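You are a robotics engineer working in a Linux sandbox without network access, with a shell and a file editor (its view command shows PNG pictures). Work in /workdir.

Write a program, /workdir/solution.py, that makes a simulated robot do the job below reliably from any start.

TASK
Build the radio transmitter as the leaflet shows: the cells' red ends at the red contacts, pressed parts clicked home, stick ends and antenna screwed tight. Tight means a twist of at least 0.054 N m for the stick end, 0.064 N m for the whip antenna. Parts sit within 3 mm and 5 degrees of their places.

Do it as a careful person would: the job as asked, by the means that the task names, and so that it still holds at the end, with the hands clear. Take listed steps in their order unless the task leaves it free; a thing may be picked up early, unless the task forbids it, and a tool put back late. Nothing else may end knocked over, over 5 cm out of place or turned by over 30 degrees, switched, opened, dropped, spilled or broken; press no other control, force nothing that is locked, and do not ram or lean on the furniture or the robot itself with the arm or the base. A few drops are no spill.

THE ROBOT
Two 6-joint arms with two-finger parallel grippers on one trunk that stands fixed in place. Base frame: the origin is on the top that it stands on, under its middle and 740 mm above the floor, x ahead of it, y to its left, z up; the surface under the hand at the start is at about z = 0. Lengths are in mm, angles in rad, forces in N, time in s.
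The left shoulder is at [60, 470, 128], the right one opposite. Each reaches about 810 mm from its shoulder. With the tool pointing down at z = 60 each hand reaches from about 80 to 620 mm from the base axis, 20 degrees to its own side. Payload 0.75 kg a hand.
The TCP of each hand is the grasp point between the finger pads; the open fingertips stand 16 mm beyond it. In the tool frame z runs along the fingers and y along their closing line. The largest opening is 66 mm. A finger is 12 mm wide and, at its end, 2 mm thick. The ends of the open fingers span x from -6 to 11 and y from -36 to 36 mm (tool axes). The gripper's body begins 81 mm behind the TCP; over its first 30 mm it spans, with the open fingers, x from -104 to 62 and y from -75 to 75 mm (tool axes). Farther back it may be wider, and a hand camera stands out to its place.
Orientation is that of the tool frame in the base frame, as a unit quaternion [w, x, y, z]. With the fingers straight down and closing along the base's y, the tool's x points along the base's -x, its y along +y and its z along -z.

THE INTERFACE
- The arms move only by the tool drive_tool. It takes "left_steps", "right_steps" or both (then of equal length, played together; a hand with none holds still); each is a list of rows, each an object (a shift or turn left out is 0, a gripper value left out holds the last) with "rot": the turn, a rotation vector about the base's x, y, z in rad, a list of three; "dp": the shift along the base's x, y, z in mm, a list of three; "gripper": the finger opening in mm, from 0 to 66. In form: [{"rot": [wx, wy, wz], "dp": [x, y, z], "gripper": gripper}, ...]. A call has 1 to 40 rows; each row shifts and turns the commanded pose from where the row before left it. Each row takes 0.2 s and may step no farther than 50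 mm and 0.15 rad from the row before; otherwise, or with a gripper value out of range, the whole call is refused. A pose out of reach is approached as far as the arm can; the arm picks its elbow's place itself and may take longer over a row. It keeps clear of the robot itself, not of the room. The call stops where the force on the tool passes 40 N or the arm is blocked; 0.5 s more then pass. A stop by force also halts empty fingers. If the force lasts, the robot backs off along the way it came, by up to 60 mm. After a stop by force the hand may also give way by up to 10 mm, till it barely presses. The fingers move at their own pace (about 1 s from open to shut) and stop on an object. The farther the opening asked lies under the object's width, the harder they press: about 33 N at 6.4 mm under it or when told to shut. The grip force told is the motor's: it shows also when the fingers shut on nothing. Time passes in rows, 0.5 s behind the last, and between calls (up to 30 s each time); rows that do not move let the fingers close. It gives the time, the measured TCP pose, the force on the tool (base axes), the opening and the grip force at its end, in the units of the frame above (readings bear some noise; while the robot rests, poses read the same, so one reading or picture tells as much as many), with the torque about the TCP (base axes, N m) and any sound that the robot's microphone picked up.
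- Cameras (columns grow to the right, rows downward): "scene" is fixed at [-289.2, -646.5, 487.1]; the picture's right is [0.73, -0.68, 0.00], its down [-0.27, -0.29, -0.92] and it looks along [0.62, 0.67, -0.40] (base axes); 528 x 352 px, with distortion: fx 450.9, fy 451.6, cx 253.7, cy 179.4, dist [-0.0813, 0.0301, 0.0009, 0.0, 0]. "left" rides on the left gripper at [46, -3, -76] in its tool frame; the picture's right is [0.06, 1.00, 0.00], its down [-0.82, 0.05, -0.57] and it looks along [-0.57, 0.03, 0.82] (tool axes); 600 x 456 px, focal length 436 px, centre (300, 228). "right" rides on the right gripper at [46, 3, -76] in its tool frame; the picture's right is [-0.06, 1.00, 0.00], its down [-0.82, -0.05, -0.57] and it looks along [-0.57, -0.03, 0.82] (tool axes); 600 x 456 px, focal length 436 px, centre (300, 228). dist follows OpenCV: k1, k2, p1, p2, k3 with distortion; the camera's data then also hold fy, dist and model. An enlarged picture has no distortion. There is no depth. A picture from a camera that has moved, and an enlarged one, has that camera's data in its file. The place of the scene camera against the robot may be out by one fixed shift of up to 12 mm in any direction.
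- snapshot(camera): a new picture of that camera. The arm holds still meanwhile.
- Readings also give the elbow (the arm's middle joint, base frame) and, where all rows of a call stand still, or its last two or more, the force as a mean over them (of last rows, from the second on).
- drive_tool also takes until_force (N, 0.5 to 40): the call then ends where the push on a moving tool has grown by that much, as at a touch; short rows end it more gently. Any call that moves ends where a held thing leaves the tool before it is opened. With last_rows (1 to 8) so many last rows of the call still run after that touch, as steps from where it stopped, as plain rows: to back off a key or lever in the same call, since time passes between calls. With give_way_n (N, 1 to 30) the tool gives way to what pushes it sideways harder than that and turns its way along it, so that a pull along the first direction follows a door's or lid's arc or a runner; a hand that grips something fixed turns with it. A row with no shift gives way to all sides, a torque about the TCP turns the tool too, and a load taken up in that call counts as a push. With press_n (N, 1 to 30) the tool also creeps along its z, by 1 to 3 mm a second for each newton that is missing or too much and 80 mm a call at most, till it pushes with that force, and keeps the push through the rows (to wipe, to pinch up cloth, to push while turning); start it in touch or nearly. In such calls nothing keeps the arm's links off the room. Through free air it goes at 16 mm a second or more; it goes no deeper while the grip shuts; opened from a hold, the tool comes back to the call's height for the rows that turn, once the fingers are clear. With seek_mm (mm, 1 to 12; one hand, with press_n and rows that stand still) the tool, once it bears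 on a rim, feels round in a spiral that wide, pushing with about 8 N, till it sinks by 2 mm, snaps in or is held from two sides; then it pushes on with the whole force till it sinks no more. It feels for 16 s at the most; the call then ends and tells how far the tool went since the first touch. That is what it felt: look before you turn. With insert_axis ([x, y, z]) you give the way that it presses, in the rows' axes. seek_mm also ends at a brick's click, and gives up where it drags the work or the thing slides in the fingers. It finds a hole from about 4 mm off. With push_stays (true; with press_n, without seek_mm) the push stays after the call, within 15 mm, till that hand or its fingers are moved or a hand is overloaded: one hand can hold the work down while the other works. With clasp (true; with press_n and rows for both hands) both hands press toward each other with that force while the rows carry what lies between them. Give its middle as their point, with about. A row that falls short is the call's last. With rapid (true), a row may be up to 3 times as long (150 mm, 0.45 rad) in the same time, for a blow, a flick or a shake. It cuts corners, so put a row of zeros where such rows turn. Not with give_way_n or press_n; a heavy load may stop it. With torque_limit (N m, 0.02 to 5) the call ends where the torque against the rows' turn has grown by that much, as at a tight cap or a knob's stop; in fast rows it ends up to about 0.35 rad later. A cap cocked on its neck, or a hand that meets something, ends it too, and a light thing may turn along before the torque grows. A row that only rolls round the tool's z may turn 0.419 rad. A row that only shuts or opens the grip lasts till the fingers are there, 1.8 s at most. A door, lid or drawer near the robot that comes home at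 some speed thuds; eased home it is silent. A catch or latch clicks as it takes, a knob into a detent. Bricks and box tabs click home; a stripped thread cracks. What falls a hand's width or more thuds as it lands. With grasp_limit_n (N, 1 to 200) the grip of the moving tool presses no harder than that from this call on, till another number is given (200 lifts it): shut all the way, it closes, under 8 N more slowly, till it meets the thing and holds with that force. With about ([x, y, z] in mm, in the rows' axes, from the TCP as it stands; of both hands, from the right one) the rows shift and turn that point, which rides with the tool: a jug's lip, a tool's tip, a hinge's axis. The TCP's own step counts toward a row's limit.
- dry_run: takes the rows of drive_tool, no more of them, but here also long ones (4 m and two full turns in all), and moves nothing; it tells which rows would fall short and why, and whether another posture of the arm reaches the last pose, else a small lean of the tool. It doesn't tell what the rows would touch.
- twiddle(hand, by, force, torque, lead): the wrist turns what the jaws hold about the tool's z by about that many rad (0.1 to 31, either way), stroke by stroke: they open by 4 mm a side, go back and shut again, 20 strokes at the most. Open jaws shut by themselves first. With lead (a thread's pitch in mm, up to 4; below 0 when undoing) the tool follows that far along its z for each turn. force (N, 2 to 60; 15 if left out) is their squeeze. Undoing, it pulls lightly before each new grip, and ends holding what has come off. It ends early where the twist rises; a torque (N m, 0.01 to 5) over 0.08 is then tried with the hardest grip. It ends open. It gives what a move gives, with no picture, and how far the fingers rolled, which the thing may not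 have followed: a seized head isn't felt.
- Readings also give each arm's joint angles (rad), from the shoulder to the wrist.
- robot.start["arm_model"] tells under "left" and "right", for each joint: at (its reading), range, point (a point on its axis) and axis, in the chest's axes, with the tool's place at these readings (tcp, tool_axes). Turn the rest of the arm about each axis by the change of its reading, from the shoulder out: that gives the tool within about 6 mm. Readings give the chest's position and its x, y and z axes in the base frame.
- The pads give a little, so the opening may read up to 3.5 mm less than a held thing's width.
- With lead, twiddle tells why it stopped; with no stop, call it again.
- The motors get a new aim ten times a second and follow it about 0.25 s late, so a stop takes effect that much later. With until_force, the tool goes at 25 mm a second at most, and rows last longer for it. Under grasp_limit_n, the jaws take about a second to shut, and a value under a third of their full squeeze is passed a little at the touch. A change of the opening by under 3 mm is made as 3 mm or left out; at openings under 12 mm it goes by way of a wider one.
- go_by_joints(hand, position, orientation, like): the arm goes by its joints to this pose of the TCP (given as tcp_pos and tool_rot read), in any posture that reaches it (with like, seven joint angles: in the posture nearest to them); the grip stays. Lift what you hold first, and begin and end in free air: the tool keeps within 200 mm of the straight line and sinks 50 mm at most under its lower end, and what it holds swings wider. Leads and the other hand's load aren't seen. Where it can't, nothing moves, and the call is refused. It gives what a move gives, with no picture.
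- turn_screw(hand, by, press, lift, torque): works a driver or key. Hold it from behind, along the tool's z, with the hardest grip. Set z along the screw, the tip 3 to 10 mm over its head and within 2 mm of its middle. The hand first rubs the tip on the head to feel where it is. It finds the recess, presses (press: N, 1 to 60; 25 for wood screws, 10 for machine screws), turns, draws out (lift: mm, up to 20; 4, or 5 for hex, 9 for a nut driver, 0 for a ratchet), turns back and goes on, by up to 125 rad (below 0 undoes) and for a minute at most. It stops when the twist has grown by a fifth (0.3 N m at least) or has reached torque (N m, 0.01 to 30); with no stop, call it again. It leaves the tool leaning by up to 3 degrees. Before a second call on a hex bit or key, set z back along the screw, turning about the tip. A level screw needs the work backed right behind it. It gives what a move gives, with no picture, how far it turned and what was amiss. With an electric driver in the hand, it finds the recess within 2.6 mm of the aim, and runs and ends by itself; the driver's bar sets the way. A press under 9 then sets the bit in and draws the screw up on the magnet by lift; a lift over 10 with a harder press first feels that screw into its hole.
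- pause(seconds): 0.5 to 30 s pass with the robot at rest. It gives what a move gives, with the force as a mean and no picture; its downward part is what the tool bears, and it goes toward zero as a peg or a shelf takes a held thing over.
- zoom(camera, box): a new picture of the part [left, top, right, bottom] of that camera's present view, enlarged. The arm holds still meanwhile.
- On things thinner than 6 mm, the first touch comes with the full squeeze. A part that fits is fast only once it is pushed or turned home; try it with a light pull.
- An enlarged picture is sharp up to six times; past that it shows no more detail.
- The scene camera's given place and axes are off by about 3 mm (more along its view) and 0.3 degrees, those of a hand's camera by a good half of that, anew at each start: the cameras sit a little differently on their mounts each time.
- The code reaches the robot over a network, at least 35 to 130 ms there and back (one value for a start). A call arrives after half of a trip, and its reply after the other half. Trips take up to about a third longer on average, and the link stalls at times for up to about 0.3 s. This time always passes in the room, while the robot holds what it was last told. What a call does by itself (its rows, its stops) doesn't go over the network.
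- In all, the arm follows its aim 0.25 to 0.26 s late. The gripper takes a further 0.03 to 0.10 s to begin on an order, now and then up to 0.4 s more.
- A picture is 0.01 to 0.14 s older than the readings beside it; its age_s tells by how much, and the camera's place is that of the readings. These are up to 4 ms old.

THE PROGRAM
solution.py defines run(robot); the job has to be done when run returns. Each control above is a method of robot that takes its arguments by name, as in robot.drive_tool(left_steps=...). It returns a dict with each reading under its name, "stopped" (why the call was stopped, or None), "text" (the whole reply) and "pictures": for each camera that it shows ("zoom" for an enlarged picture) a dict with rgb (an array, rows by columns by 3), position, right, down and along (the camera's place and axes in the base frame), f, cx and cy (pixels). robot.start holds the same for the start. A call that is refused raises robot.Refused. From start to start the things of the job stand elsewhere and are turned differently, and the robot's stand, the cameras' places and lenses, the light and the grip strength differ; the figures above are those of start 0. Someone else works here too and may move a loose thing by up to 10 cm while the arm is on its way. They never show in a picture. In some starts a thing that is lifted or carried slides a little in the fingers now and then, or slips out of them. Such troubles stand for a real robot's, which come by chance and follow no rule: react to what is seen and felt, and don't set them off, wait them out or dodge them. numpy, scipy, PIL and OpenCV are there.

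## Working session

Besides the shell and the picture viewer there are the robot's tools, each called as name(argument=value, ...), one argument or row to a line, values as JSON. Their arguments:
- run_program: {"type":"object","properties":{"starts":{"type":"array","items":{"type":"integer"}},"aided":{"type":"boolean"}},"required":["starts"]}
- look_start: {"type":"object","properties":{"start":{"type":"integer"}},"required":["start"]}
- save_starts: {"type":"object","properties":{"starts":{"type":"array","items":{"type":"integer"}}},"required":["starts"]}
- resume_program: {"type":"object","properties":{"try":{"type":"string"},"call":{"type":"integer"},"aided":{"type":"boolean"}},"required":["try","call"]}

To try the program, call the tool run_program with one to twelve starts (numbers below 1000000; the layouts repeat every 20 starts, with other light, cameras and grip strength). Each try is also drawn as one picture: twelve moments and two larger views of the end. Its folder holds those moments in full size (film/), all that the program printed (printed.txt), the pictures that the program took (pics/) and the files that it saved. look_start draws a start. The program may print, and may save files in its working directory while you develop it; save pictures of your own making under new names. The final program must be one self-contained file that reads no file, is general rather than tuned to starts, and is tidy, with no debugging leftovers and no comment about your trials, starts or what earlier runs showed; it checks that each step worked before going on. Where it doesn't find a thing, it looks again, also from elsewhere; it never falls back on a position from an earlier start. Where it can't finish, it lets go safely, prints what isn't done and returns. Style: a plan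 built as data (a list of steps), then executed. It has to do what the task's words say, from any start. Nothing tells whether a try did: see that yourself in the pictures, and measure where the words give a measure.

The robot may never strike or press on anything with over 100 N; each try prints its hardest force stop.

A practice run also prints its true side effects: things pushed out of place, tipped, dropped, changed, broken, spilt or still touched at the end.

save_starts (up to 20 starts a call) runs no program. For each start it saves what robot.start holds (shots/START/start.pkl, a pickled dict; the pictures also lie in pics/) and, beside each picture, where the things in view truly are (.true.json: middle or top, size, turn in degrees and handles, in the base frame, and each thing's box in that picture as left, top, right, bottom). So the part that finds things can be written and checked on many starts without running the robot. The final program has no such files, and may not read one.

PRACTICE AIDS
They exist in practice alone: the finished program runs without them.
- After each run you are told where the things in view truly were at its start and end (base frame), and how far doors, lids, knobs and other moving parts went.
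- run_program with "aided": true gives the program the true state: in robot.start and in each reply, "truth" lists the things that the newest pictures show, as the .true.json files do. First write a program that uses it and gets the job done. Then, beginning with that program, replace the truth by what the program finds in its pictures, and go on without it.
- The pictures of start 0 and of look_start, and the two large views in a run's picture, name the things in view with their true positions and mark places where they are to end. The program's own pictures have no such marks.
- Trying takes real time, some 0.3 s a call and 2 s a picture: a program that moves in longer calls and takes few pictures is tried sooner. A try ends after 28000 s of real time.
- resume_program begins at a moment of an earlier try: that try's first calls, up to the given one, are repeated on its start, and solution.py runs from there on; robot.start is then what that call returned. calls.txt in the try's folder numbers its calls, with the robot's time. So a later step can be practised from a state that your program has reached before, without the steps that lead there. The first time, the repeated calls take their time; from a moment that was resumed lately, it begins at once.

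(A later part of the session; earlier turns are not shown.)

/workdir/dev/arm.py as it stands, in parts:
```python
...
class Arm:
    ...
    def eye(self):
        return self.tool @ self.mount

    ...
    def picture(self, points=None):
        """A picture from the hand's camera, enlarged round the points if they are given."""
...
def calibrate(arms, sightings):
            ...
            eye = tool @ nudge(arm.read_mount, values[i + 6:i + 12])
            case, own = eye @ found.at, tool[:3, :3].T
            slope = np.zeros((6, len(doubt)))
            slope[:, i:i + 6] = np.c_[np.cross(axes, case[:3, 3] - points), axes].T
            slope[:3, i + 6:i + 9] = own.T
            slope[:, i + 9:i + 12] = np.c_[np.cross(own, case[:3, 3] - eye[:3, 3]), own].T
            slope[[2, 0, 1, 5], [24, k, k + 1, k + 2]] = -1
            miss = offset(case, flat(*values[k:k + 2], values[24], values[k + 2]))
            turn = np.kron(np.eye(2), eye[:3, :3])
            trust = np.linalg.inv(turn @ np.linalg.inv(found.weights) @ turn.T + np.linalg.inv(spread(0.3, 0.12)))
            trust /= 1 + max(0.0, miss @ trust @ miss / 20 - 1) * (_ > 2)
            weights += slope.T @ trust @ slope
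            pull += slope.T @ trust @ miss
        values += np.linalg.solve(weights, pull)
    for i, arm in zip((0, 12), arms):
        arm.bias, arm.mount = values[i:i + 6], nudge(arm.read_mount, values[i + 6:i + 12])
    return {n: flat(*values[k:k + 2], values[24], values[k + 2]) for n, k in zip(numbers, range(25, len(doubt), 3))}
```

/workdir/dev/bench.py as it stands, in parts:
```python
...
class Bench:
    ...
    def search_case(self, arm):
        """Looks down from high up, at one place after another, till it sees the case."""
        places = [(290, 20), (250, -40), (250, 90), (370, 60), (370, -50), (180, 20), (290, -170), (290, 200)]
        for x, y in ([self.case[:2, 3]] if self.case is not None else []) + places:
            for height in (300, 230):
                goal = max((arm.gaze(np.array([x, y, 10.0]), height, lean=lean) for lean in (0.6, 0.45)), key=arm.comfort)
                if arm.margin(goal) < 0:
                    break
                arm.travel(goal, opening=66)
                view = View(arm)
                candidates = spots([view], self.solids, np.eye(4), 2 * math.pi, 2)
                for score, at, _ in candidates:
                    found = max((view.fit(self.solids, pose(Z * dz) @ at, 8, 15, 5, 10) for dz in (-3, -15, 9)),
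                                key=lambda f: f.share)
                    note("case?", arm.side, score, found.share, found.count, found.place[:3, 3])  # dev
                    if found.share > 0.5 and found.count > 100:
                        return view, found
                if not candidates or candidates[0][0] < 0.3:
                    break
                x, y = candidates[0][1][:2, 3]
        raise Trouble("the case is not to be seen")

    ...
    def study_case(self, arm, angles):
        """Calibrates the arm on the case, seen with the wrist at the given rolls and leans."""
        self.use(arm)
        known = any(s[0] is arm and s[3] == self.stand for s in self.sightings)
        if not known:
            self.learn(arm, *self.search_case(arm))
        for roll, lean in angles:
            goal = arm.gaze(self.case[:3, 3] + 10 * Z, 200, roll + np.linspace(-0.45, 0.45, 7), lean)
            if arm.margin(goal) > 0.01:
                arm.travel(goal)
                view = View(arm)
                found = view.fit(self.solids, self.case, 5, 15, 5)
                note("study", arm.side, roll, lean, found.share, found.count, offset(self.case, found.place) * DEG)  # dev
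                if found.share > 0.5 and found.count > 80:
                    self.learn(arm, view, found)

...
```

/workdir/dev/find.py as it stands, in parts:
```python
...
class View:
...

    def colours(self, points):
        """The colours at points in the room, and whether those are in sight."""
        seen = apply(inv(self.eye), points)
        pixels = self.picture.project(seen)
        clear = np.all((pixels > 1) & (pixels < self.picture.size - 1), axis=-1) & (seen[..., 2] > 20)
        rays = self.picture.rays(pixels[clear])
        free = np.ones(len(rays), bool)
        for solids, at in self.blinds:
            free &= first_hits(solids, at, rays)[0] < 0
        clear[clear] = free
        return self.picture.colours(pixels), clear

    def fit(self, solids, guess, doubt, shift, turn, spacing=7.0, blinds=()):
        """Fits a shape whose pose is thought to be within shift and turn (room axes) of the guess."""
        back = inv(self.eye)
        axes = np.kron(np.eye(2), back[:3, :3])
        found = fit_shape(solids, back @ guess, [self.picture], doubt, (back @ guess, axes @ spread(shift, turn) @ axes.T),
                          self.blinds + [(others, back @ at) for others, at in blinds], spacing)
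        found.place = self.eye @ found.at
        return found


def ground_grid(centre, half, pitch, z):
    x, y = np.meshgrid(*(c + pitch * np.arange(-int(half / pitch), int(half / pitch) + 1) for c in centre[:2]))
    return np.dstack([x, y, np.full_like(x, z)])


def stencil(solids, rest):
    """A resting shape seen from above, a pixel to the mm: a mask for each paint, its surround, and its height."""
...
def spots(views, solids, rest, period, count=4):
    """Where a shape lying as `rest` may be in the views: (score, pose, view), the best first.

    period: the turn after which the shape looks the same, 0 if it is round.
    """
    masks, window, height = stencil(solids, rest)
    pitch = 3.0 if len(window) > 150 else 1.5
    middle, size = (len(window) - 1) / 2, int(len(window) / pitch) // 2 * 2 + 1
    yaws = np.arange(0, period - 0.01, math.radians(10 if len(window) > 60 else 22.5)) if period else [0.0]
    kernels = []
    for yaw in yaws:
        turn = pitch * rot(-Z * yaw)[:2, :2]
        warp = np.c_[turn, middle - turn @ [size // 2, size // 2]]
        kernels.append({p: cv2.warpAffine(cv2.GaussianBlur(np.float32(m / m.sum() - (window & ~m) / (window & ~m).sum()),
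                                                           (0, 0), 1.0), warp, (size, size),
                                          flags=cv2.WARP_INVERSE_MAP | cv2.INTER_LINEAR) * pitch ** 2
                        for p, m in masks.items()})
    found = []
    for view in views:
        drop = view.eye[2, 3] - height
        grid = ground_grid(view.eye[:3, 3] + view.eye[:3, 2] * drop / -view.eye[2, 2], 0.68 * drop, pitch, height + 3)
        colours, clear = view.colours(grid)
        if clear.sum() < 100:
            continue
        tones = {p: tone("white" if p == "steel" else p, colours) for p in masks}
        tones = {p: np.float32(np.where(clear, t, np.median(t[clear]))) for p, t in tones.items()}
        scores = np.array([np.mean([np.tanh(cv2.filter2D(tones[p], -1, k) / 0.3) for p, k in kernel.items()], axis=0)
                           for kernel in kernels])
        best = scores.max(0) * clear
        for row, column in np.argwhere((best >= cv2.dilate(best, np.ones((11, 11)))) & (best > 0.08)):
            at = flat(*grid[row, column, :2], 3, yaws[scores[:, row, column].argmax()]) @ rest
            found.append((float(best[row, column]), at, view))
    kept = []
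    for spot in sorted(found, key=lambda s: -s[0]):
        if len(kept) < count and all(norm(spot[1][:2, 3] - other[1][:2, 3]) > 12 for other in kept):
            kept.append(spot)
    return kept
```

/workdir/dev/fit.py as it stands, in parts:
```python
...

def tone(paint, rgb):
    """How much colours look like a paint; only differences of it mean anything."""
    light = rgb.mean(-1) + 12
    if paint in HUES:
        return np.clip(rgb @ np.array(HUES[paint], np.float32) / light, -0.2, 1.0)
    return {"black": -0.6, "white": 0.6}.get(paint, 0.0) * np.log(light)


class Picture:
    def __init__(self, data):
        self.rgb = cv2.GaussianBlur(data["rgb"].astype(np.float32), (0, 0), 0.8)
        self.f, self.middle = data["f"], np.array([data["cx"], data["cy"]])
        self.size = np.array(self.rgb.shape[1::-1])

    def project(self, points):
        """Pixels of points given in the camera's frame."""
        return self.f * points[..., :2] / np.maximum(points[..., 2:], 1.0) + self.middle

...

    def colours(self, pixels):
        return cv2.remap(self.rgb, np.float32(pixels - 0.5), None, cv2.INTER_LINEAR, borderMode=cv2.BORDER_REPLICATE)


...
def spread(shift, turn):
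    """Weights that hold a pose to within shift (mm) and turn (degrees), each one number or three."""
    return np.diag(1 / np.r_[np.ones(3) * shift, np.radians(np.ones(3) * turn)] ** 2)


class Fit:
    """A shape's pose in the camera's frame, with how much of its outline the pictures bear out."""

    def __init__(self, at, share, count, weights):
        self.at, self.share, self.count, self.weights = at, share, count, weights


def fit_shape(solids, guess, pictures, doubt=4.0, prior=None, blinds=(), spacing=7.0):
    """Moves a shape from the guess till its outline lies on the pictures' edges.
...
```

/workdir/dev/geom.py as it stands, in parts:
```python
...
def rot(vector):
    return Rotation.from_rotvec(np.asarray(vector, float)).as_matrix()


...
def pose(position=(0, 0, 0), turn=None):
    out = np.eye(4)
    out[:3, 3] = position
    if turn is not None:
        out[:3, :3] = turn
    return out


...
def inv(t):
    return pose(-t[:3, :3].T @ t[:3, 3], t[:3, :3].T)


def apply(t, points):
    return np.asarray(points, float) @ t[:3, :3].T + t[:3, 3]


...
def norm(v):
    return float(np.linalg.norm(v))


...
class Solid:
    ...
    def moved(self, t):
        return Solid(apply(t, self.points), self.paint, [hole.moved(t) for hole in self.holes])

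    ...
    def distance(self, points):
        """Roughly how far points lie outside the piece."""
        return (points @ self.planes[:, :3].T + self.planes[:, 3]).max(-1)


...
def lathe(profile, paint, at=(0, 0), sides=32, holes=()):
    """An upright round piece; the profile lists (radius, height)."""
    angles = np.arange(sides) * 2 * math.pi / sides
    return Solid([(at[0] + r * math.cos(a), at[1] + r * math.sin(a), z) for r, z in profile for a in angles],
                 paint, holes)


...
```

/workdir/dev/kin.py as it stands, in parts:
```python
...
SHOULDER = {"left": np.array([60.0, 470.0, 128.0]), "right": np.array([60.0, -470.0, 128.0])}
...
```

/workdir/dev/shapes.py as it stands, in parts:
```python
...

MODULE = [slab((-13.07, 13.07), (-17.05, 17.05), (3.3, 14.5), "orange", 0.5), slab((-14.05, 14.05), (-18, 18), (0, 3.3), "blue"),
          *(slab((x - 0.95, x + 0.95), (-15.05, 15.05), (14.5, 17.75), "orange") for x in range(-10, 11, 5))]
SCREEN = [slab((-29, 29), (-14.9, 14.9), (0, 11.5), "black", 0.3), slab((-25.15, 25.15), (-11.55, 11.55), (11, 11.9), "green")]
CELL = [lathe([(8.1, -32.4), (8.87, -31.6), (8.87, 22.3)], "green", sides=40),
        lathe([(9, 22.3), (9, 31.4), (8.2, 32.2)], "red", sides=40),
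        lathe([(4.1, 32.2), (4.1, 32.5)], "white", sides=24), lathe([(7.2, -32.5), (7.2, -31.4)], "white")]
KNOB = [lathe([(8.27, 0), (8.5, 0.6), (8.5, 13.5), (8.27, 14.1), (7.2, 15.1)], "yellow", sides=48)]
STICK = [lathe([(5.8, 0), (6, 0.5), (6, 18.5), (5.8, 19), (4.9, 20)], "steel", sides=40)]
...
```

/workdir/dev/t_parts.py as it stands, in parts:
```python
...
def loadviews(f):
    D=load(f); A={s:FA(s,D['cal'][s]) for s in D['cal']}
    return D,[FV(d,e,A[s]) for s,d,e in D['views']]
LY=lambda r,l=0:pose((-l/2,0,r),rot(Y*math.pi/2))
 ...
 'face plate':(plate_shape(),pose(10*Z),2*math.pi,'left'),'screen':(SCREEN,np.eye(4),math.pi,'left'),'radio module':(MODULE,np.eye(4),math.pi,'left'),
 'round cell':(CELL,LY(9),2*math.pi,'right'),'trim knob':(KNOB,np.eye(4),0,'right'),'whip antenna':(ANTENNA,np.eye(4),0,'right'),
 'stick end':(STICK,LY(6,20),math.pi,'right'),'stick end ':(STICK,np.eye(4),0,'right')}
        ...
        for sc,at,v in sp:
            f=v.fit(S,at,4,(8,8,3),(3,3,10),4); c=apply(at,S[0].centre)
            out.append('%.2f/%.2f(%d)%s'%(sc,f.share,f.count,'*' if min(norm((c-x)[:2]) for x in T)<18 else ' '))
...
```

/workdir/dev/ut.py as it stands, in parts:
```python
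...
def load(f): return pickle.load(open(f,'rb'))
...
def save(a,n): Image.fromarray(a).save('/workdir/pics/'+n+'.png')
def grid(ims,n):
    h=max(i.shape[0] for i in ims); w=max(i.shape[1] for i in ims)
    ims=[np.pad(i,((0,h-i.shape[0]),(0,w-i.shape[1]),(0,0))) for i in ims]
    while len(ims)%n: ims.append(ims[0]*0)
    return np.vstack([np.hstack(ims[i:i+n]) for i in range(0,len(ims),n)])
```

View /workdir/pics/a.png

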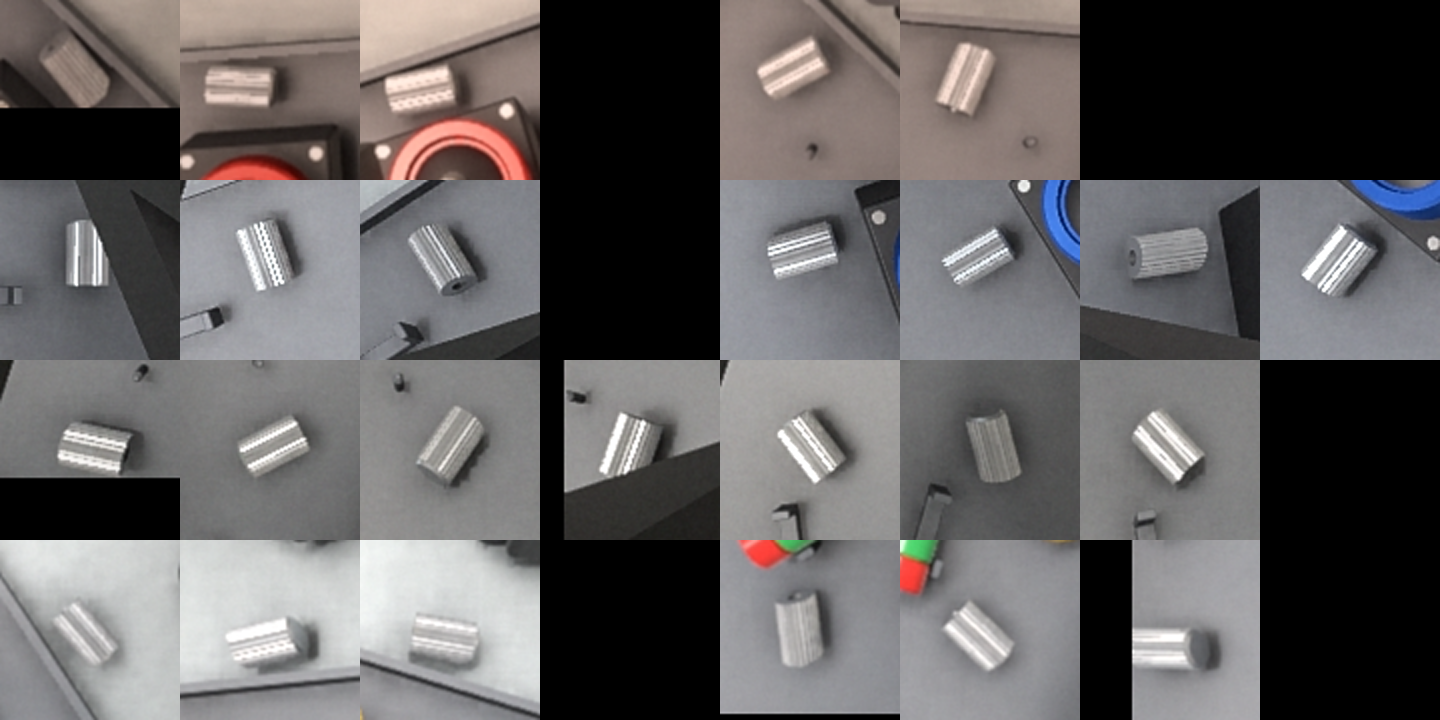

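View /workdir/pics/b.png

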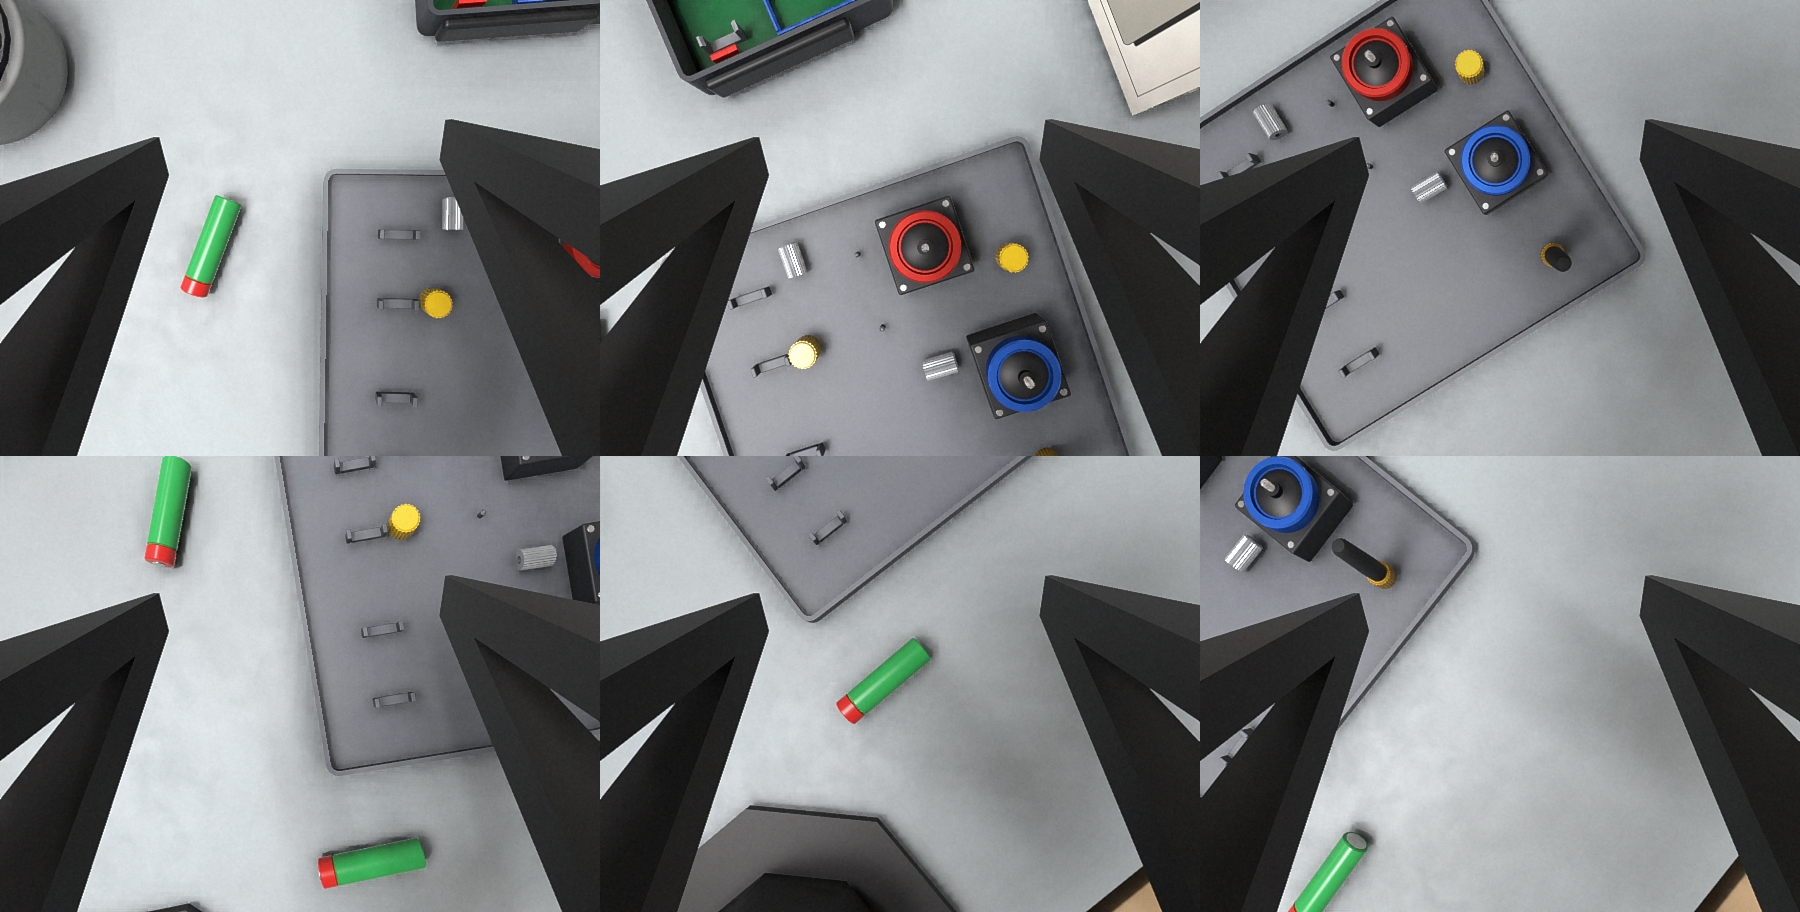

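```bash
cd /workdir/dev; cat > t3.py <<'E'
from kin import *
import json
def things(s):
    T={}
    for c in ['scene','left','right']:
        for t in json.load(open(f'../shots/{s}/pics/000_{c}.true.json'))['things']: T[(t['name'],tuple(t['centre']))]=t
    return list(T.values())
if __name__=='__main__':
  R=np.array([(-42,-38),(42,-38),(-50,20),(50,20),(-74,54),(74,54),(0,54)]); L=np.array([(0,16),(0,3),(0,-36)])
  def marg(P,sh):
    d=P-sh[:2]; r=np.linalg.norm(d,axis=-1); return np.minimum(564-r,(1.335-np.abs(np.arctan2(d[...,1],d[...,0])))*r).min(-1)
  F=np.array([(x,y) for x in np.linspace(-98,98,15) for y in np.linspace(-70,70,11)])
  for s in range(20):
    T=things(s); c=[t for t in T if t['name']=='transmitter case'][0]
    gx,gy,ga=np.meshgrid(np.arange(180,360,5.),np.arange(-100,100,5.),np.radians(np.arange(0,360,10.))); G=np.c_[gx.ravel(),gy.ravel(),ga.ravel()]
    G=np.vstack([[*c['centre'][:2],np.radians(c['yaw'])],G]); co,si=np.cos(G[:,2:]),np.sin(G[:,2:])
    tr=lambda P:np.dstack([G[:,:1]+co*P[:,0]-si*P[:,1],G[:,1:2]+si*P[:,0]+co*P[:,1]])
    m=np.minimum(marg(tr(R),SHOULDER['right']),marg(tr(L),SHOULDER['left'])); W=tr(F); free=np.ones(len(G),bool)
    for t in T:
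        if t is c: continue
        if 'leaflet' in t['name']: free&=W[...,0].max(1)<t['centre'][0]-110; continue
        a=np.radians(t['yaw']); d=W-t['centre'][:2]; u=d@[np.cos(a),np.sin(a)]; v=d@[-np.sin(a),np.cos(a)]
        free&=~((np.abs(u)<t['size'][0]/2+4)&(np.abs(v)<t['size'][1]/2+4)).any(1)
    k=np.argmax(np.where(free,m,-999)); print(s,c['centre'][:2],c['yaw'],'now %.0f'%m[0],'best %.0f'%m[k],G[k,:2],round(np.degrees(G[k,2])),'unconstrained %.0f'%m.max(),[t['tilt'] for t in T if t['name']=='stick end'])
E
python3 t3.py
```

```text
0 [273.0, 32.0] 84.0 now -41 best 21 [255. -20.] 180 unconstrained 22 [0, 90]
1 [235.0, -2.0] -127.0 now 4 best 21 [255. -20.] 180 unconstrained 22 [0, 90]
2 [202.0, -57.0] -34.0 now -12 best 21 [255. -20.] 180 unconstrained 22 [90, 90]
3 [340.0, 18.0] -111.0 now -81 best 21 [255. -20.] 180 unconstrained 22 [90, 0]
4 [346.0, 99.0] -88.0 now -164 best 8 [245.   0.] 180 unconstrained 22 [90, 90]
5 [286.0, 13.0] 88.0 now -23 best 21 [255. -20.] 180 unconstrained 22 [90, 90]
6 [342.0, 9.0] -104.0 now -79 best 21 [255. -20.] 180 unconstrained 22 [90, 90]
7 [298.0, 8.0] 177.0 now -22 best 21 [255. -20.] 180 unconstrained 22 [90, 90]
8 [265.0, 18.0] -73.0 now -57 best 21 [255. -20.] 180 unconstrained 22 [90, 90]
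9 [307.0, -17.0] -5.0 now -33 best 21 [255. -20.] 180 unconstrained 22 [90, 90]
10 [246.0, 11.0] -85.0 now -42 best 21 [255. -20.] 180 unconstrained 22 [0, 0]
11 [273.0, 84.0] 29.0 now -121 best 21 [255. -20.] 180 unconstrained 22 [0, 90]
12 [385.0, 53.0] -112.0 now -135 best 8 [255.  -5.] 180 unconstrained 22 [0, 0]
13 [348.0, 36.0] 0.0 now -103 best 21 [255. -20.] 180 unconstrained 22 [90, 90]
14 [368.0, 73.0] -165.0 now -117 best 21 [255. -20.] 180 unconstrained 22 [90, 90]
15 [277.0, -3.0] -85.0 now -42 best 21 [255. -20.] 180 unconstrained 22 [90, 90]
16 [359.0, 42.0] 97.0 now -85 best 12 [245.  -5.] 180 unconstrained 22 [90, 0]
17 [267.0, 16.0] -170.0 now -19 best 21 [255. -20.] 180 unconstrained 22 [90, 0]
18 [219.0, 1.0] -31.0 now -10 best 21 [255. -20.] 180 unconstrained 22 [0, 90]
19 [375.0, -8.0] 164.0 now -45 best 22 [245. -25.] 230 unconstrained 22 [90, 90]
```

```bash
cd /workdir/dev; python3 - <<'E'
import re
s=open('shapes.py').read()
s=s.replace('''CELL = [lathe([(8.1, -32.4), (8.87, -31.6), (8.87, 22.3)], "green", sides=40),
        lathe([(9, 22.3), (9, 31.4), (8.2, 32.2)], "red", sides=40),
        lathe([(4.1, 32.2), (4.1, 32.5)], "white", sides=24), lathe([(7.2, -32.5), (7.2, -31.4)], "white")]''',
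'''CELL = [solid.moved(pose(9 * Z, rot(Y * math.pi / 2))) for solid in (
    lathe([(8.1, -32.4), (8.87, -31.6), (8.87, 22.3)], "green", sides=40),
    lathe([(9, 22.3), (9, 31.4), (8.2, 32.2)], "red", sides=40),
    lathe([(4.1, 32.2), (4.1, 32.5)], "white", sides=24), lathe([(7.2, -32.5), (7.2, -31.4)], "white"))]''')
open('shapes.py','w').write(s)
s=open('fit.py').read()
s=s.replace('''class Fit:
''','''def loosen(weights, shift, turn):
    return np.linalg.inv(np.linalg.inv(weights) + np.linalg.inv(spread(shift, turn)))


def in_axes(weights, t):
    """The same weights, told in the axes that the pose t is given in."""
    axes = np.kron(np.eye(2), t[:3, :3])
    return axes @ weights @ axes.T


class Fit:
''')
open('fit.py','w').write(s)
s=open('find.py').read()
a=s.index('    def fit(self'); b=s.index('def ground_grid')
s=s[:a]+'''    def fit(self, solids, guess, doubt, hold, spacing=7.0, blinds=()):
        """Fits a shape that the weights `hold` (room axes) tie to the guess."""
        back = inv(self.eye)
        found = fit_shape(solids, back @ guess, [self.picture], doubt, (back @ guess, in_axes(hold, back)),
                          self.blinds + [(others, back @ at) for others, at in blinds], spacing)
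        found.place, found.hold = self.eye @ found.at, loosen(in_axes(found.weights, self.eye), 0.4, 0.2)
        return found


'''+s[b:]
open('find.py','w').write(s)
s=open('bench.py').read()
s=s.replace('8, 15, 5, 10)','8, spread(15, 5), 10)').replace('self.case, 5, 15, 5)','self.case, 5, spread(15, 5))')
open('bench.py','w').write(s)
s=open('arm.py').read()
s=s.replace('''            turn = np.kron(np.eye(2), eye[:3, :3])
            trust = np.linalg.inv(turn @ np.linalg.inv(found.weights) @ turn.T + np.linalg.inv(spread(0.3, 0.12)))
''','''            trust = loosen(in_axes(found.weights, eye), 0.3, 0.12)
''')
open('arm.py','w').write(s)
E
cat > t4.py <<'E'
from dbg import *
import json,glob
for f in sorted(glob.glob('../runs/005_start0/*.pkl')): print(f)
print(json.load(open('../shots/0/pics/000_scene.true.json')).keys())
E
python3 t4.py; cat ../runs/008_start0/calls.txt | tail -12 | cut -c1-260; cat e2.py | sed -n 1,80p | grep -n -i -E "wall|64.5|grip\(" | head
```

```text
../runs/005_start0/ant0.pkl
../runs/005_start0/ant1.pkl
../runs/005_start0/cell0.pkl
../runs/005_start0/cell1.pkl
../runs/005_start0/cell2.pkl
../runs/005_start0/knob0.pkl
../runs/005_start0/knob1.pkl
../runs/005_start0/module0.pkl
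../runs/005_start0/module1.pkl
../runs/005_start0/module2.pkl
../runs/005_start0/plate0.pkl
../runs/005_start0/plate1.pkl
../runs/005_start0/plate2.pkl
../runs/005_start0/plate3.pkl
../runs/005_start0/plate4.pkl
../runs/005_start0/red0.pkl
../runs/005_start0/red1.pkl
../runs/005_start0/red2.pkl
../runs/005_start0/red3.pkl
../runs/005_start0/screen0.pkl
../runs/005_start0/screen1.pkl
../runs/005_start0/screen2.pkl
../runs/005_start0/stickly0.pkl
../runs/005_start0/stickly1.pkl
../runs/005_start0/stickly2.pkl
../runs/005_start0/stickly3.pkl
../runs/005_start0/stickly4.pkl
../runs/005_start0/stickup0.pkl
../runs/005_start0/stickup1.pkl
dict_keys(['time_s', 'things'])
237 310.2 s drive_tool
238 311.1 s drive_tool
239 312.8 s drive_tool
240 314.2 s drive_tool
241 315.5 s drive_tool
242 316.5 s drive_tool
243 317.5 s drive_tool
244 318.5 s drive_tool
245 319.5 s drive_tool
246 320.5 s drive_tool
247 321.5 s drive_tool
248 324.6 s drive_tool
44:    # pinch the wall and move the case
47:        for wall in(-1,1):
49:                g=pose((0 if wall<0 else 28,wall*64.5,34),grip_turn(flip))
51:                m=min(a.margin(pose(Z*40)@case@g),a.margin(pose(Z*40)@goal@g),1)-.03*abs(q1[5]-q0[5])-(wall>0)*.2
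55:    a.grip(0); P('width',a.width,a.force); a.picture(); keep(a,'pinch',[a.last])
57:    a.move(pose(Z*30)@goal@g,pace=20); a.move(pose(Z*8)@goal@g,pace=10);a.move(goal@g,pace=4); a.grip(20); a.move(pose(Z*90)@goal@g); park(a)
68:            a.grip(w); pics=[]
72:        a.grip(66)
```

look_start(
  start=10,
)

```text
time: 0.0
left_tcp_pos: [284.0, 49.8, 261.3]
left_tool_rot: [-0.004, 0.003, 1.0, 0.007]
left_contact_force: [-0.3, -0.1, -0.1]
left_torque: [-0.01, -0.01, -0.01]
left_width: 65.9
left_finger_force: 0.0
left_joint angles: [1.08, 0.501, 0.0, 0.735, 0.0, 1.923, 1.075]
left_elbow: [151.9, 297.0, 361.9]
right_tcp_pos: [338.3, -244.7, 260.7]
right_tool_rot: [-0.006, -0.003, 1.0, -0.004]
right_contact_force: [-0.3, -0.6, 1.0]
right_torque: [0.01, -0.02, 0.0]
right_width: 65.9
right_finger_force: 0.1
right_joint angles: [0.681, 0.01, 0.0, 1.449, 0.0, 1.696, 0.675]
right_elbow: [109.0, -430.1, 427.1]
chest position: [0.1, -0.1, 128.0]
chest axes: [[1.0, 0.0004, 0.0], [-0.0004, 1.0, 0.0], [0.0, 0.0, 1.0]]
pictures: runs/014_start10/pics/000_scene.png, runs/014_start10/pics/000_right.png, runs/014_start10/pics/000_left.png
```

```bash
cd /workdir/dev; cat > t2.py <<'E'
from t_parts import *
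ims=[]
for st in (2,4,5,8):
    D,V=loadviews(f'../runs/013_start{st}/shots.pkl')
    for x in D['truth']:
        if x['name'] in('screen','radio module'):
            row=[]
            for v in V:
                c=np.array(x['centre'])[None,None]*1.
                if v.colours(c)[1].all():
                    p=v.picture.project(apply(inv(v.eye),c[0,0])).astype(int); im=np.pad(v.data['rgb'],((90,90),(90,90),(0,0)))[p[1]:p[1]+180,p[0]:p[0]+180]
                    row.append(im)
                    if x['name']=='screen': print(st,v.colours(c)[0].ravel())
            ims+=(row+[np.zeros((180,180,3),np.uint8)]*4)[:4]
save(grid(ims,8),'a')
E
python3 t2.py
```

```text
2 [137.47 153.16 124.41]
2 [158.45 169.69 143.21]
4 [146.66 156.51 132.5 ]
4 [144.27 152.81 131.07]
5 [105.71 123.94 102.18]
5 [122.99 142.08 117.31]
5 [217.78 226.56 216.5 ]
8 [114.03 133.75 111.39]
8 [192.65 206.61 190.94]
```

View /workdir/pics/a.png

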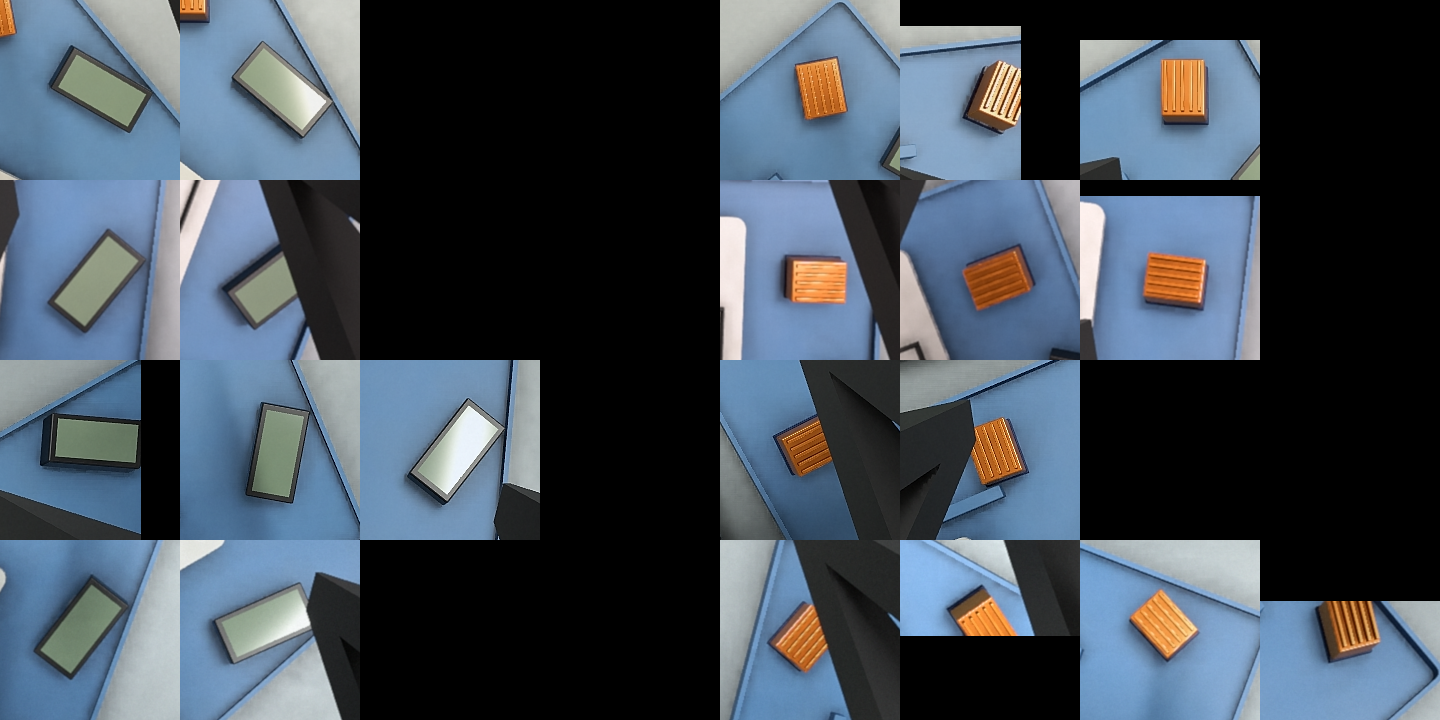

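```bash
cd /workdir/dev; python3 - <<'E'
s=open('shapes.py').read()
s=s.replace('(0, 3.3), "blue")','(0, 3.3), "black")').replace('(11, 11.9), "green")','(11, 11.9), "white")')
open('shapes.py','w').write(s)
s=open('fit.py').read()
s=s.replace('''        self.rgb = cv2.GaussianBlur(data["rgb"].astype(np.float32), (0, 0), 0.8)
''','''        self.raw = data["rgb"].astype(np.float32)
        self.rgb = blur(self.raw, 0.8)
''').replace('''def tone(paint, rgb):''','''def blur(image, sigma):
    return cv2.GaussianBlur(np.float32(image), (0, 0), sigma)


def tone(paint, rgb):''').replace('''    def colours(self, pixels):
        return cv2.remap(self.rgb, np.float32(pixels - 0.5), None, cv2.INTER_LINEAR, borderMode=cv2.BORDER_REPLICATE)
''','''    def colours(self, pixels, layer=None):
        return cv2.remap(self.rgb if layer is None else layer, np.float32(pixels - 0.5), None, cv2.INTER_LINEAR,
                         borderMode=cv2.BORDER_REPLICATE)

    def knurl(self, distance):
        """How much each pixel is inside a patch of colourless fine stripes at that distance."""
        mm = self.f / distance
        light = np.log(self.raw.mean(-1) + 12)
        ripple = blur(np.abs(blur(light, 0.3 + 0.1 * mm) - blur(light, 0.4 + 0.5 * mm)), 0.7 * mm)
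        disc = cv2.getStructuringElement(cv2.MORPH_ELLIPSE, (int(3.5 * mm) * 2 + 1,) * 2)
        dull = np.clip(2 - 6 * np.ptp(self.rgb, axis=-1) / (self.rgb.mean(-1) + 12), 0, 1)
        return 0.3 * np.log(cv2.morphologyEx(ripple * dull, cv2.MORPH_OPEN, disc) + 0.004)
''')
open('fit.py','w').write(s)
s=open('find.py').read()
s=s.replace('''    def colours(self, points):''','''    def colours(self, points, layer=None):''').replace("self.picture.colours(pixels), clear","self.picture.colours(pixels, layer), clear")
a=s.index('    masks, window, height = stencil'); b=s.index('        best = scores.max(0)')
s=s[:a]+'''    masks, window, height = stencil(solids, rest)
    pitch = 3.0 if len(window) > 150 else 1.5
    middle, size = (len(window) - 1) / 2, int(len(window) / pitch) // 2 * 2 + 1
    yaws = np.arange(0, period - 0.01, math.radians(10 if len(window) > 55 else 22.5)) if period else [0.0]
    shares = {p: m.sum() ** 0.5 / sum(other.sum() ** 0.5 for other in masks.values()) for p, m in masks.items()}
    stamps = {}
    for paint, mask in masks.items():
        rim = blur(mask, 1.0) - blur(mask, 2 * pitch)
        stamps[paint] = blur(mask / mask.sum() - (window & ~mask) / (window & ~mask).sum(), 1.0), rim / np.abs(rim).sum()
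    kernels = []
    for yaw in yaws:
        turn = pitch * rot(-Z * yaw)[:2, :2]
        warp = np.c_[turn, middle - turn @ [size // 2, size // 2]]
        kernels.append({p: [cv2.warpAffine(s, warp, (size, size), flags=cv2.WARP_INVERSE_MAP | cv2.INTER_LINEAR) * pitch ** 2
                            for s in pair] for p, pair in stamps.items()})
    found = []
    for view in views:
        drop = view.eye[2, 3] - height
        grid = ground_grid(view.eye[:3, 3] + view.eye[:3, 2] * drop / -view.eye[2, 2], 300 * drop / view.picture.f,
                           pitch, height + 3)
        colours, clear = view.colours(grid)
        if clear.sum() < 100:
            continue
        scores = np.zeros((len(yaws),) + clear.shape)
        for paint in masks:
            tones = view.colours(grid, view.picture.knurl(drop))[0] if paint == "steel" else tone(paint, colours)
            tones = np.float32(np.where(clear, tones, np.median(tones[clear])))
            rims = np.tanh((tones - blur(tones, 2.0)) / 0.04) * clear
            for score, kernel in zip(scores, kernels):
                area, rim = kernel[paint]
                score += shares[paint] * (np.tanh(cv2.filter2D(tones, -1, area) / 0.3) + cv2.filter2D(rims, -1, rim)) / 2
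'''+s[b:]
open('find.py','w').write(s)
E
sed -i "s/'round cell':(CELL,LY(9)/'round cell':(CELL,np.eye(4)/; s/f=v.fit(S,at,4,(8,8,3),(3,3,10),4)/f=v.fit(S,at,4,spread((8,8,3),(3,3,10)),4)/" t_parts.py; python3 t_parts.py
```

```text
-- 2
red gimbal    0.50/0.49(95)* 0.34/0.15(27)  0.33/0.19(36)  0.30/0.24(46)  0.6s 
blue gimbal   0.56/0.52(99)* 0.30/0.22(37)  0.28/0.10(19)  0.28/0.09(13)  0.5s 
face plate    0.41/1.00(449)* 0.26/0.41(130)  0.20/0.20(102)  0.20/0.33(140)  1.1s 
screen        0.61/0.98(127)* 0.44/0.16(11)  0.43/0.30(28)  0.40/0.34(45)  1.0s 
radio module  0.77/1.00(12)* 0.54/0.52(25)  0.53/0.51(25)  0.37/0.37(16)  1.9s 
round cell    0.86/0.97(69)* 0.86/0.97(70)* 0.51/0.36(20)  0.51/0.42(30)  1.9s 
trim knob     0.94/0.71(17)* 0.90/1.00(23)* 0.68/0.46(12)  0.65/0.23(6)  0.1s 
whip antenna  0.59/0.94(33)* 0.43/0.21(10)  0.43/0.11(5)  0.43/0.17(11)  0.1s 
stick end     0.74/0.33(9)  0.72/0.52(14)  0.69/0.41(11)  0.66/0.64(16)  0.7s [90, 90]
stick end     0.81/0.36(9)  0.79/0.70(14)  0.77/0.36(8)  0.73/0.28(7)  0.4s [90, 90]
-- 4
red gimbal    0.64/0.86(188)* 0.32/0.25(40)  0.31/0.18(35)  0.28/0.14(13)  0.5s 
blue gimbal   0.61/0.80(153)* 0.28/0.20(36)  0.28/0.22(42)  0.27/0.11(8)  0.5s 
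face plate    0.58/0.96(586)* 0.31/0.42(186)  0.28/0.14(20)  0.28/0.23(134)  1.1s 
screen        0.63/0.99(134)* 0.58/0.48(63)  0.55/0.42(55)  0.54/0.36(48)  1.0s 
radio module  0.71/0.96(71)* 0.57/0.83(24)  0.55/0.52(15)  0.47/0.35(29)  1.9s 
round cell    0.88/0.95(73)* 0.85/0.94(65)* 0.62/0.62(43)* 0.44/0.25(16)  2.0s 
trim knob     0.92/0.88(22)* 0.87/0.88(22)* 0.66/0.46(12)  0.65/0.35(9)  0.1s 
whip antenna  0.61/0.97(32)* 0.44/0.02(1)  0.43/0.04(2)  0.43/0.23(13)  0.1s 
stick end     0.72/0.84(21)* 0.71/0.48(13)  0.71/1.00(25)* 0.69/0.33(9)  0.8s [90, 90]
stick end     0.78/0.50(11)  0.78/0.59(10)  0.77/0.10(2)  0.77/0.44(7)  0.4s [90, 90]
-- 5
red gimbal    0.56/0.58(117)* 0.40/0.17(32)  0.40/0.24(45)  0.32/0.28(41)  0.5s 
blue gimbal   0.48/0.50(93)* 0.31/0.21(38)  0.30/0.17(32)  0.28/0.19(34)  0.5s 
face plate    0.41/0.93(472)* 0.27/0.28(68)  0.25/0.37(191)  0.25/0.18(70)  1.1s 
screen        0.60/0.96(129)* 0.54/0.06(5)  0.51/0.08(6)  0.49/0.51(35)  1.1s 
radio module  0.67/0.82(50)* 0.50/0.51(39)  0.49/0.39(26)* 0.47/0.71(40)  1.9s 
round cell    0.89/1.00(65)* 0.83/1.00(65)* 0.58/0.19(13)  0.52/0.38(31)  1.9s 
trim knob     0.93/0.87(20)* 0.89/0.92(23)* 0.78/0.41(11)  0.63/0.50(12)  0.1s 
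whip antenna  0.60/0.91(39)* 0.43/0.18(8)  0.43/0.12(7)  0.42/0.30(8)  0.1s 
stick end     0.77/0.58(15)  0.74/0.52(12)  0.71/0.54(14)  0.70/0.56(14)  0.8s [90, 90]
stick end     0.80/0.36(8)  0.77/0.50(10)  0.77/0.78(14)  0.77/0.38(8)  0.4s [90, 90]
-- 8
red gimbal    0.55/0.40(74)* 0.31/0.15(24)  0.28/0.16(25)  0.28/0.08(10)  0.5s 
blue gimbal   0.59/0.82(176)* 0.30/0.25(51)  0.29/0.10(16)  0.28/0.12(15)  0.5s 
face plate    0.60/0.99(469)* 0.27/0.65(177)  0.27/0.36(190)  0.25/0.41(145)  1.1s 
screen        0.56/0.98(131)* 0.47/0.20(17)  0.45/0.63(72)  0.45/0.49(63)  1.0s 
radio module  0.73/1.00(29)* 0.47/0.40(31)  0.47/0.25(19)  0.45/0.35(28)  1.8s 
round cell    0.90/1.00(72)* 0.81/0.99(67)* 0.53/0.18(8)  0.46/0.44(24)  1.8s 
trim knob     0.88/0.78(18)* 0.86/0.76(16)* 0.70/0.24(5)  0.64/0.62(16)  0.1s 
whip antenna  0.61/0.42(20)* 0.52/0.39(15)  0.51/0.76(28)* 0.45/0.15(7)  0.1s 
stick end     0.70/0.56(14)  0.68/0.56(15)  0.67/0.60(15)  0.65/0.56(14)  0.7s [90, 90]
stick end     0.84/0.50(10)  0.79/0.45(9)  0.79/0.22(5)  0.77/0.65(13)  0.4s [90, 90]
```

```bash
cd /workdir/dev; cat > t2.py <<'E'
from t_parts import *
ims=[]
for st in (2,8):
    D,V=loadviews(f'../runs/013_start{st}/shots.pkl'); V=[v for v in V if v.arm.side=='right'][:3]
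    for v in V:
        k=v.picture.knurl(280); im=np.uint8(np.clip((k/0.3-np.log(.004))*90,0,255)); im=np.uint8(np.dstack([im]*3)*.75+v.data['rgb']*.25)
        for sc,at,_ in spots([v],STICK,LY(6,20),math.pi,3):
            p=v.picture.project(apply(inv(v.eye),apply(at,(0,0,10)))).astype(int); cv2.putText(im,'%.2f'%sc,(int(p[0]),int(p[1])),0,.5,(255,0,0))
        ims.append(im)
save(grid(ims,3),'a')
E
python3 t2.py
```

```text
(no output)
```

View /workdir/pics/a.png

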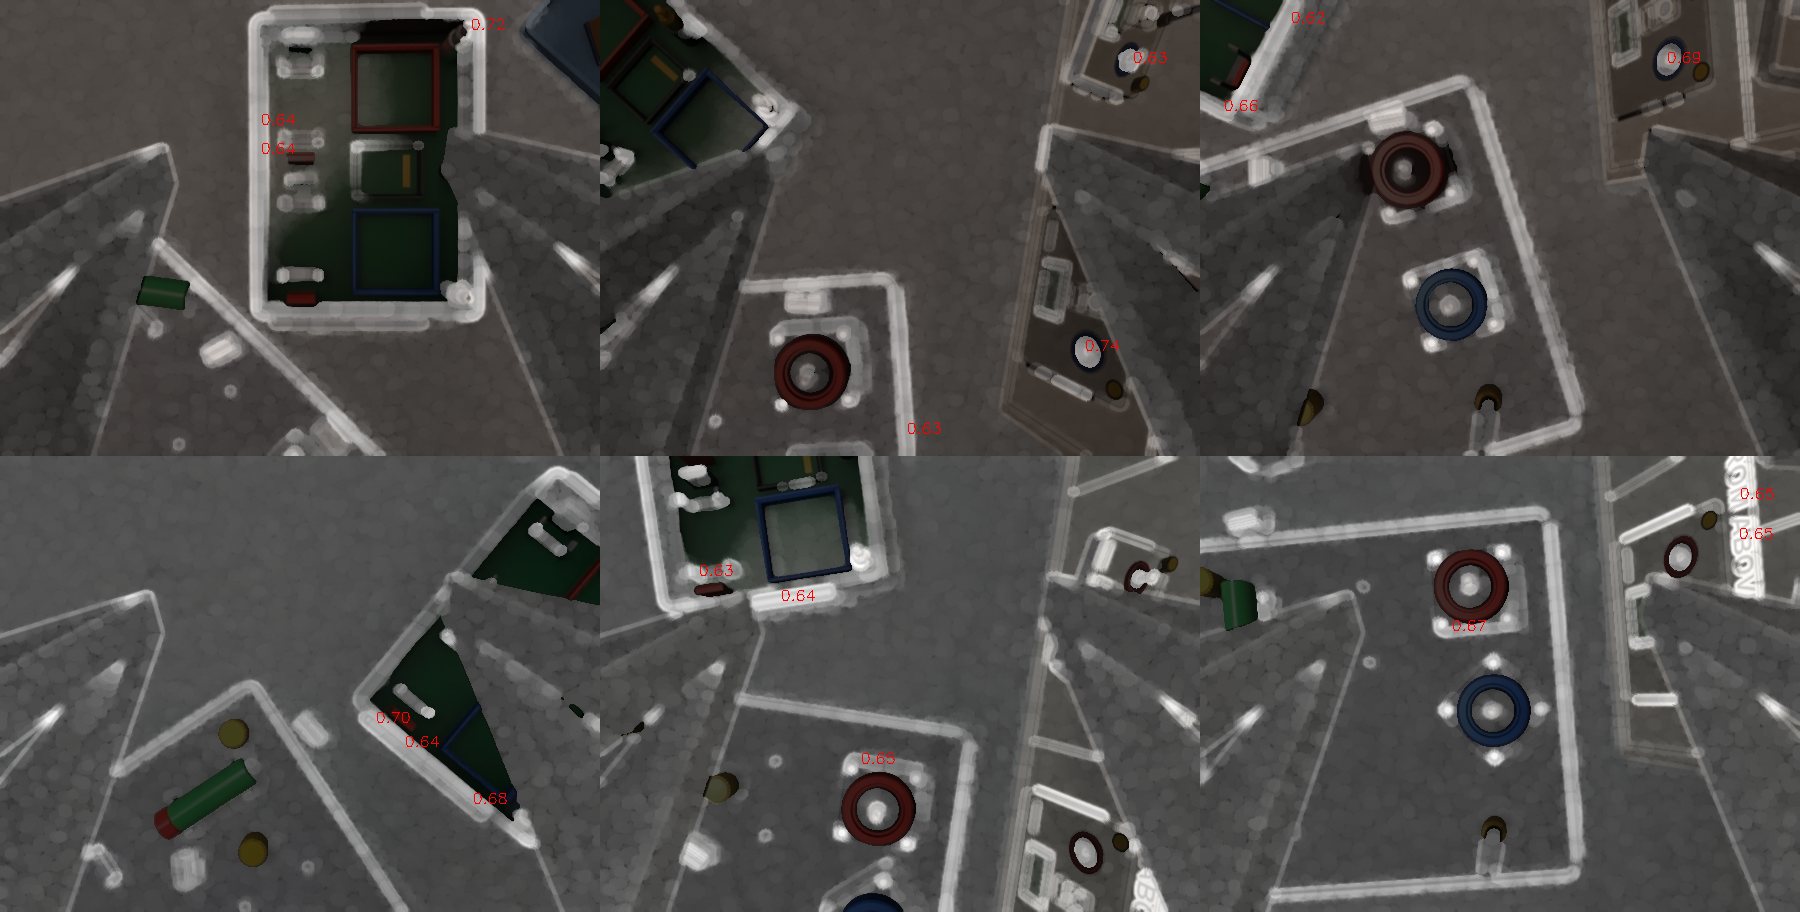

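```bash
cd /workdir/dev; cat > t4.py <<'E'
from t3 import *
for s in range(20):
    T=things(s); l=[t for t in T if 'leaflet' in t['name']][0]; a=np.radians(l['yaw']); u=np.array([np.cos(a),np.sin(a)]); v=np.array([-np.sin(a),np.cos(a)]); c=np.array(l['centre'][:2])
    far=sorted([t for t in T if 'leaflet' not in t['name'] and 'tray' not in t['name'] and 'case' not in t['name'] and t['centre'][0]>375],key=lambda t:-t['centre'][0])
    print(s,(c-u*210-v*96).round(),(c+u*210-v*96).round(),[(t['name'][:6],*map(int,t['centre'][:2])) for t in far])
E
python3 t4.py
```

```text
0 [466. 193.] [ 466. -227.] [('trim k', 433, -356), ('red gi', 395, -198), ('whip a', 395, -344)]
1 [434. 112.] [ 448. -308.] [('trim k', 431, -348)]
2 [465. 201.] [ 457. -219.] [('trim k', 430, -425)]
3 [480. 250.] [ 451. -169.] []
4 [524. 319.] [ 524. -101.] [('trim k', 423, -153), ('blue g', 402, -213), ('whip a', 399, -279), ('face p', 398, 345), ('red gi', 377, -127)]
5 [455. 222.] [ 477. -198.] [('whip a', 399, -174), ('trim k', 383, -209)]
6 [463. 269.] [ 477. -151.] [('trim k', 394, -372)]
7 [469. 214.] [ 461. -206.] [('trim k', 418, -290), ('blue g', 411, -242), ('red gi', 392, -164), ('whip a', 390, -325), ('trim k', 384, -373)]
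8 [453. 131.] [ 453. -289.] [('blue g', 377, -250)]
9 [475. 217.] [ 483. -203.] [('whip a', 402, -309), ('blue g', 388, -245)]
10 [402. 212.] [ 410. -208.] []
11 [516. 247.] [ 530. -173.] [('red gi', 411, -154), ('blue g', 409, -234), ('whip a', 408, -300), ('face p', 387, 331)]
12 [528. 300.] [ 528. -120.] [('whip a', 431, -278), ('blue g', 430, -212), ('red gi', 427, -151), ('face p', 410, 312), ('trim k', 400, -260)]
13 [460. 229.] [ 468. -191.] [('trim k', 431, -286), ('red gi', 380, -206)]
14 [530. 230.] [ 530. -190.] [('trim k', 483, -266), ('red gi', 452, -161), ('whip a', 452, -307)]
15 [458. 227.] [ 466. -193.] [('trim k', 427, -292), ('red gi', 390, -179), ('blue g', 390, -259), ('whip a', 390, -325)]
16 [517. 234.] [ 495. -186.] [('blue g', 422, -212), ('whip a', 422, -278), ('face p', 385, 308)]
17 [463. 280.] [ 471. -140.] [('trim k', 408, -290)]
18 [462. 185.] [ 454. -235.] [('whip a', 386, -317), ('blue g', 384, -252)]
19 [506. 130.] [ 514. -290.] [('trim k', 467, -352), ('whip a', 427, -341), ('blue g', 421, -276), ('red gi', 415, -196)]
```

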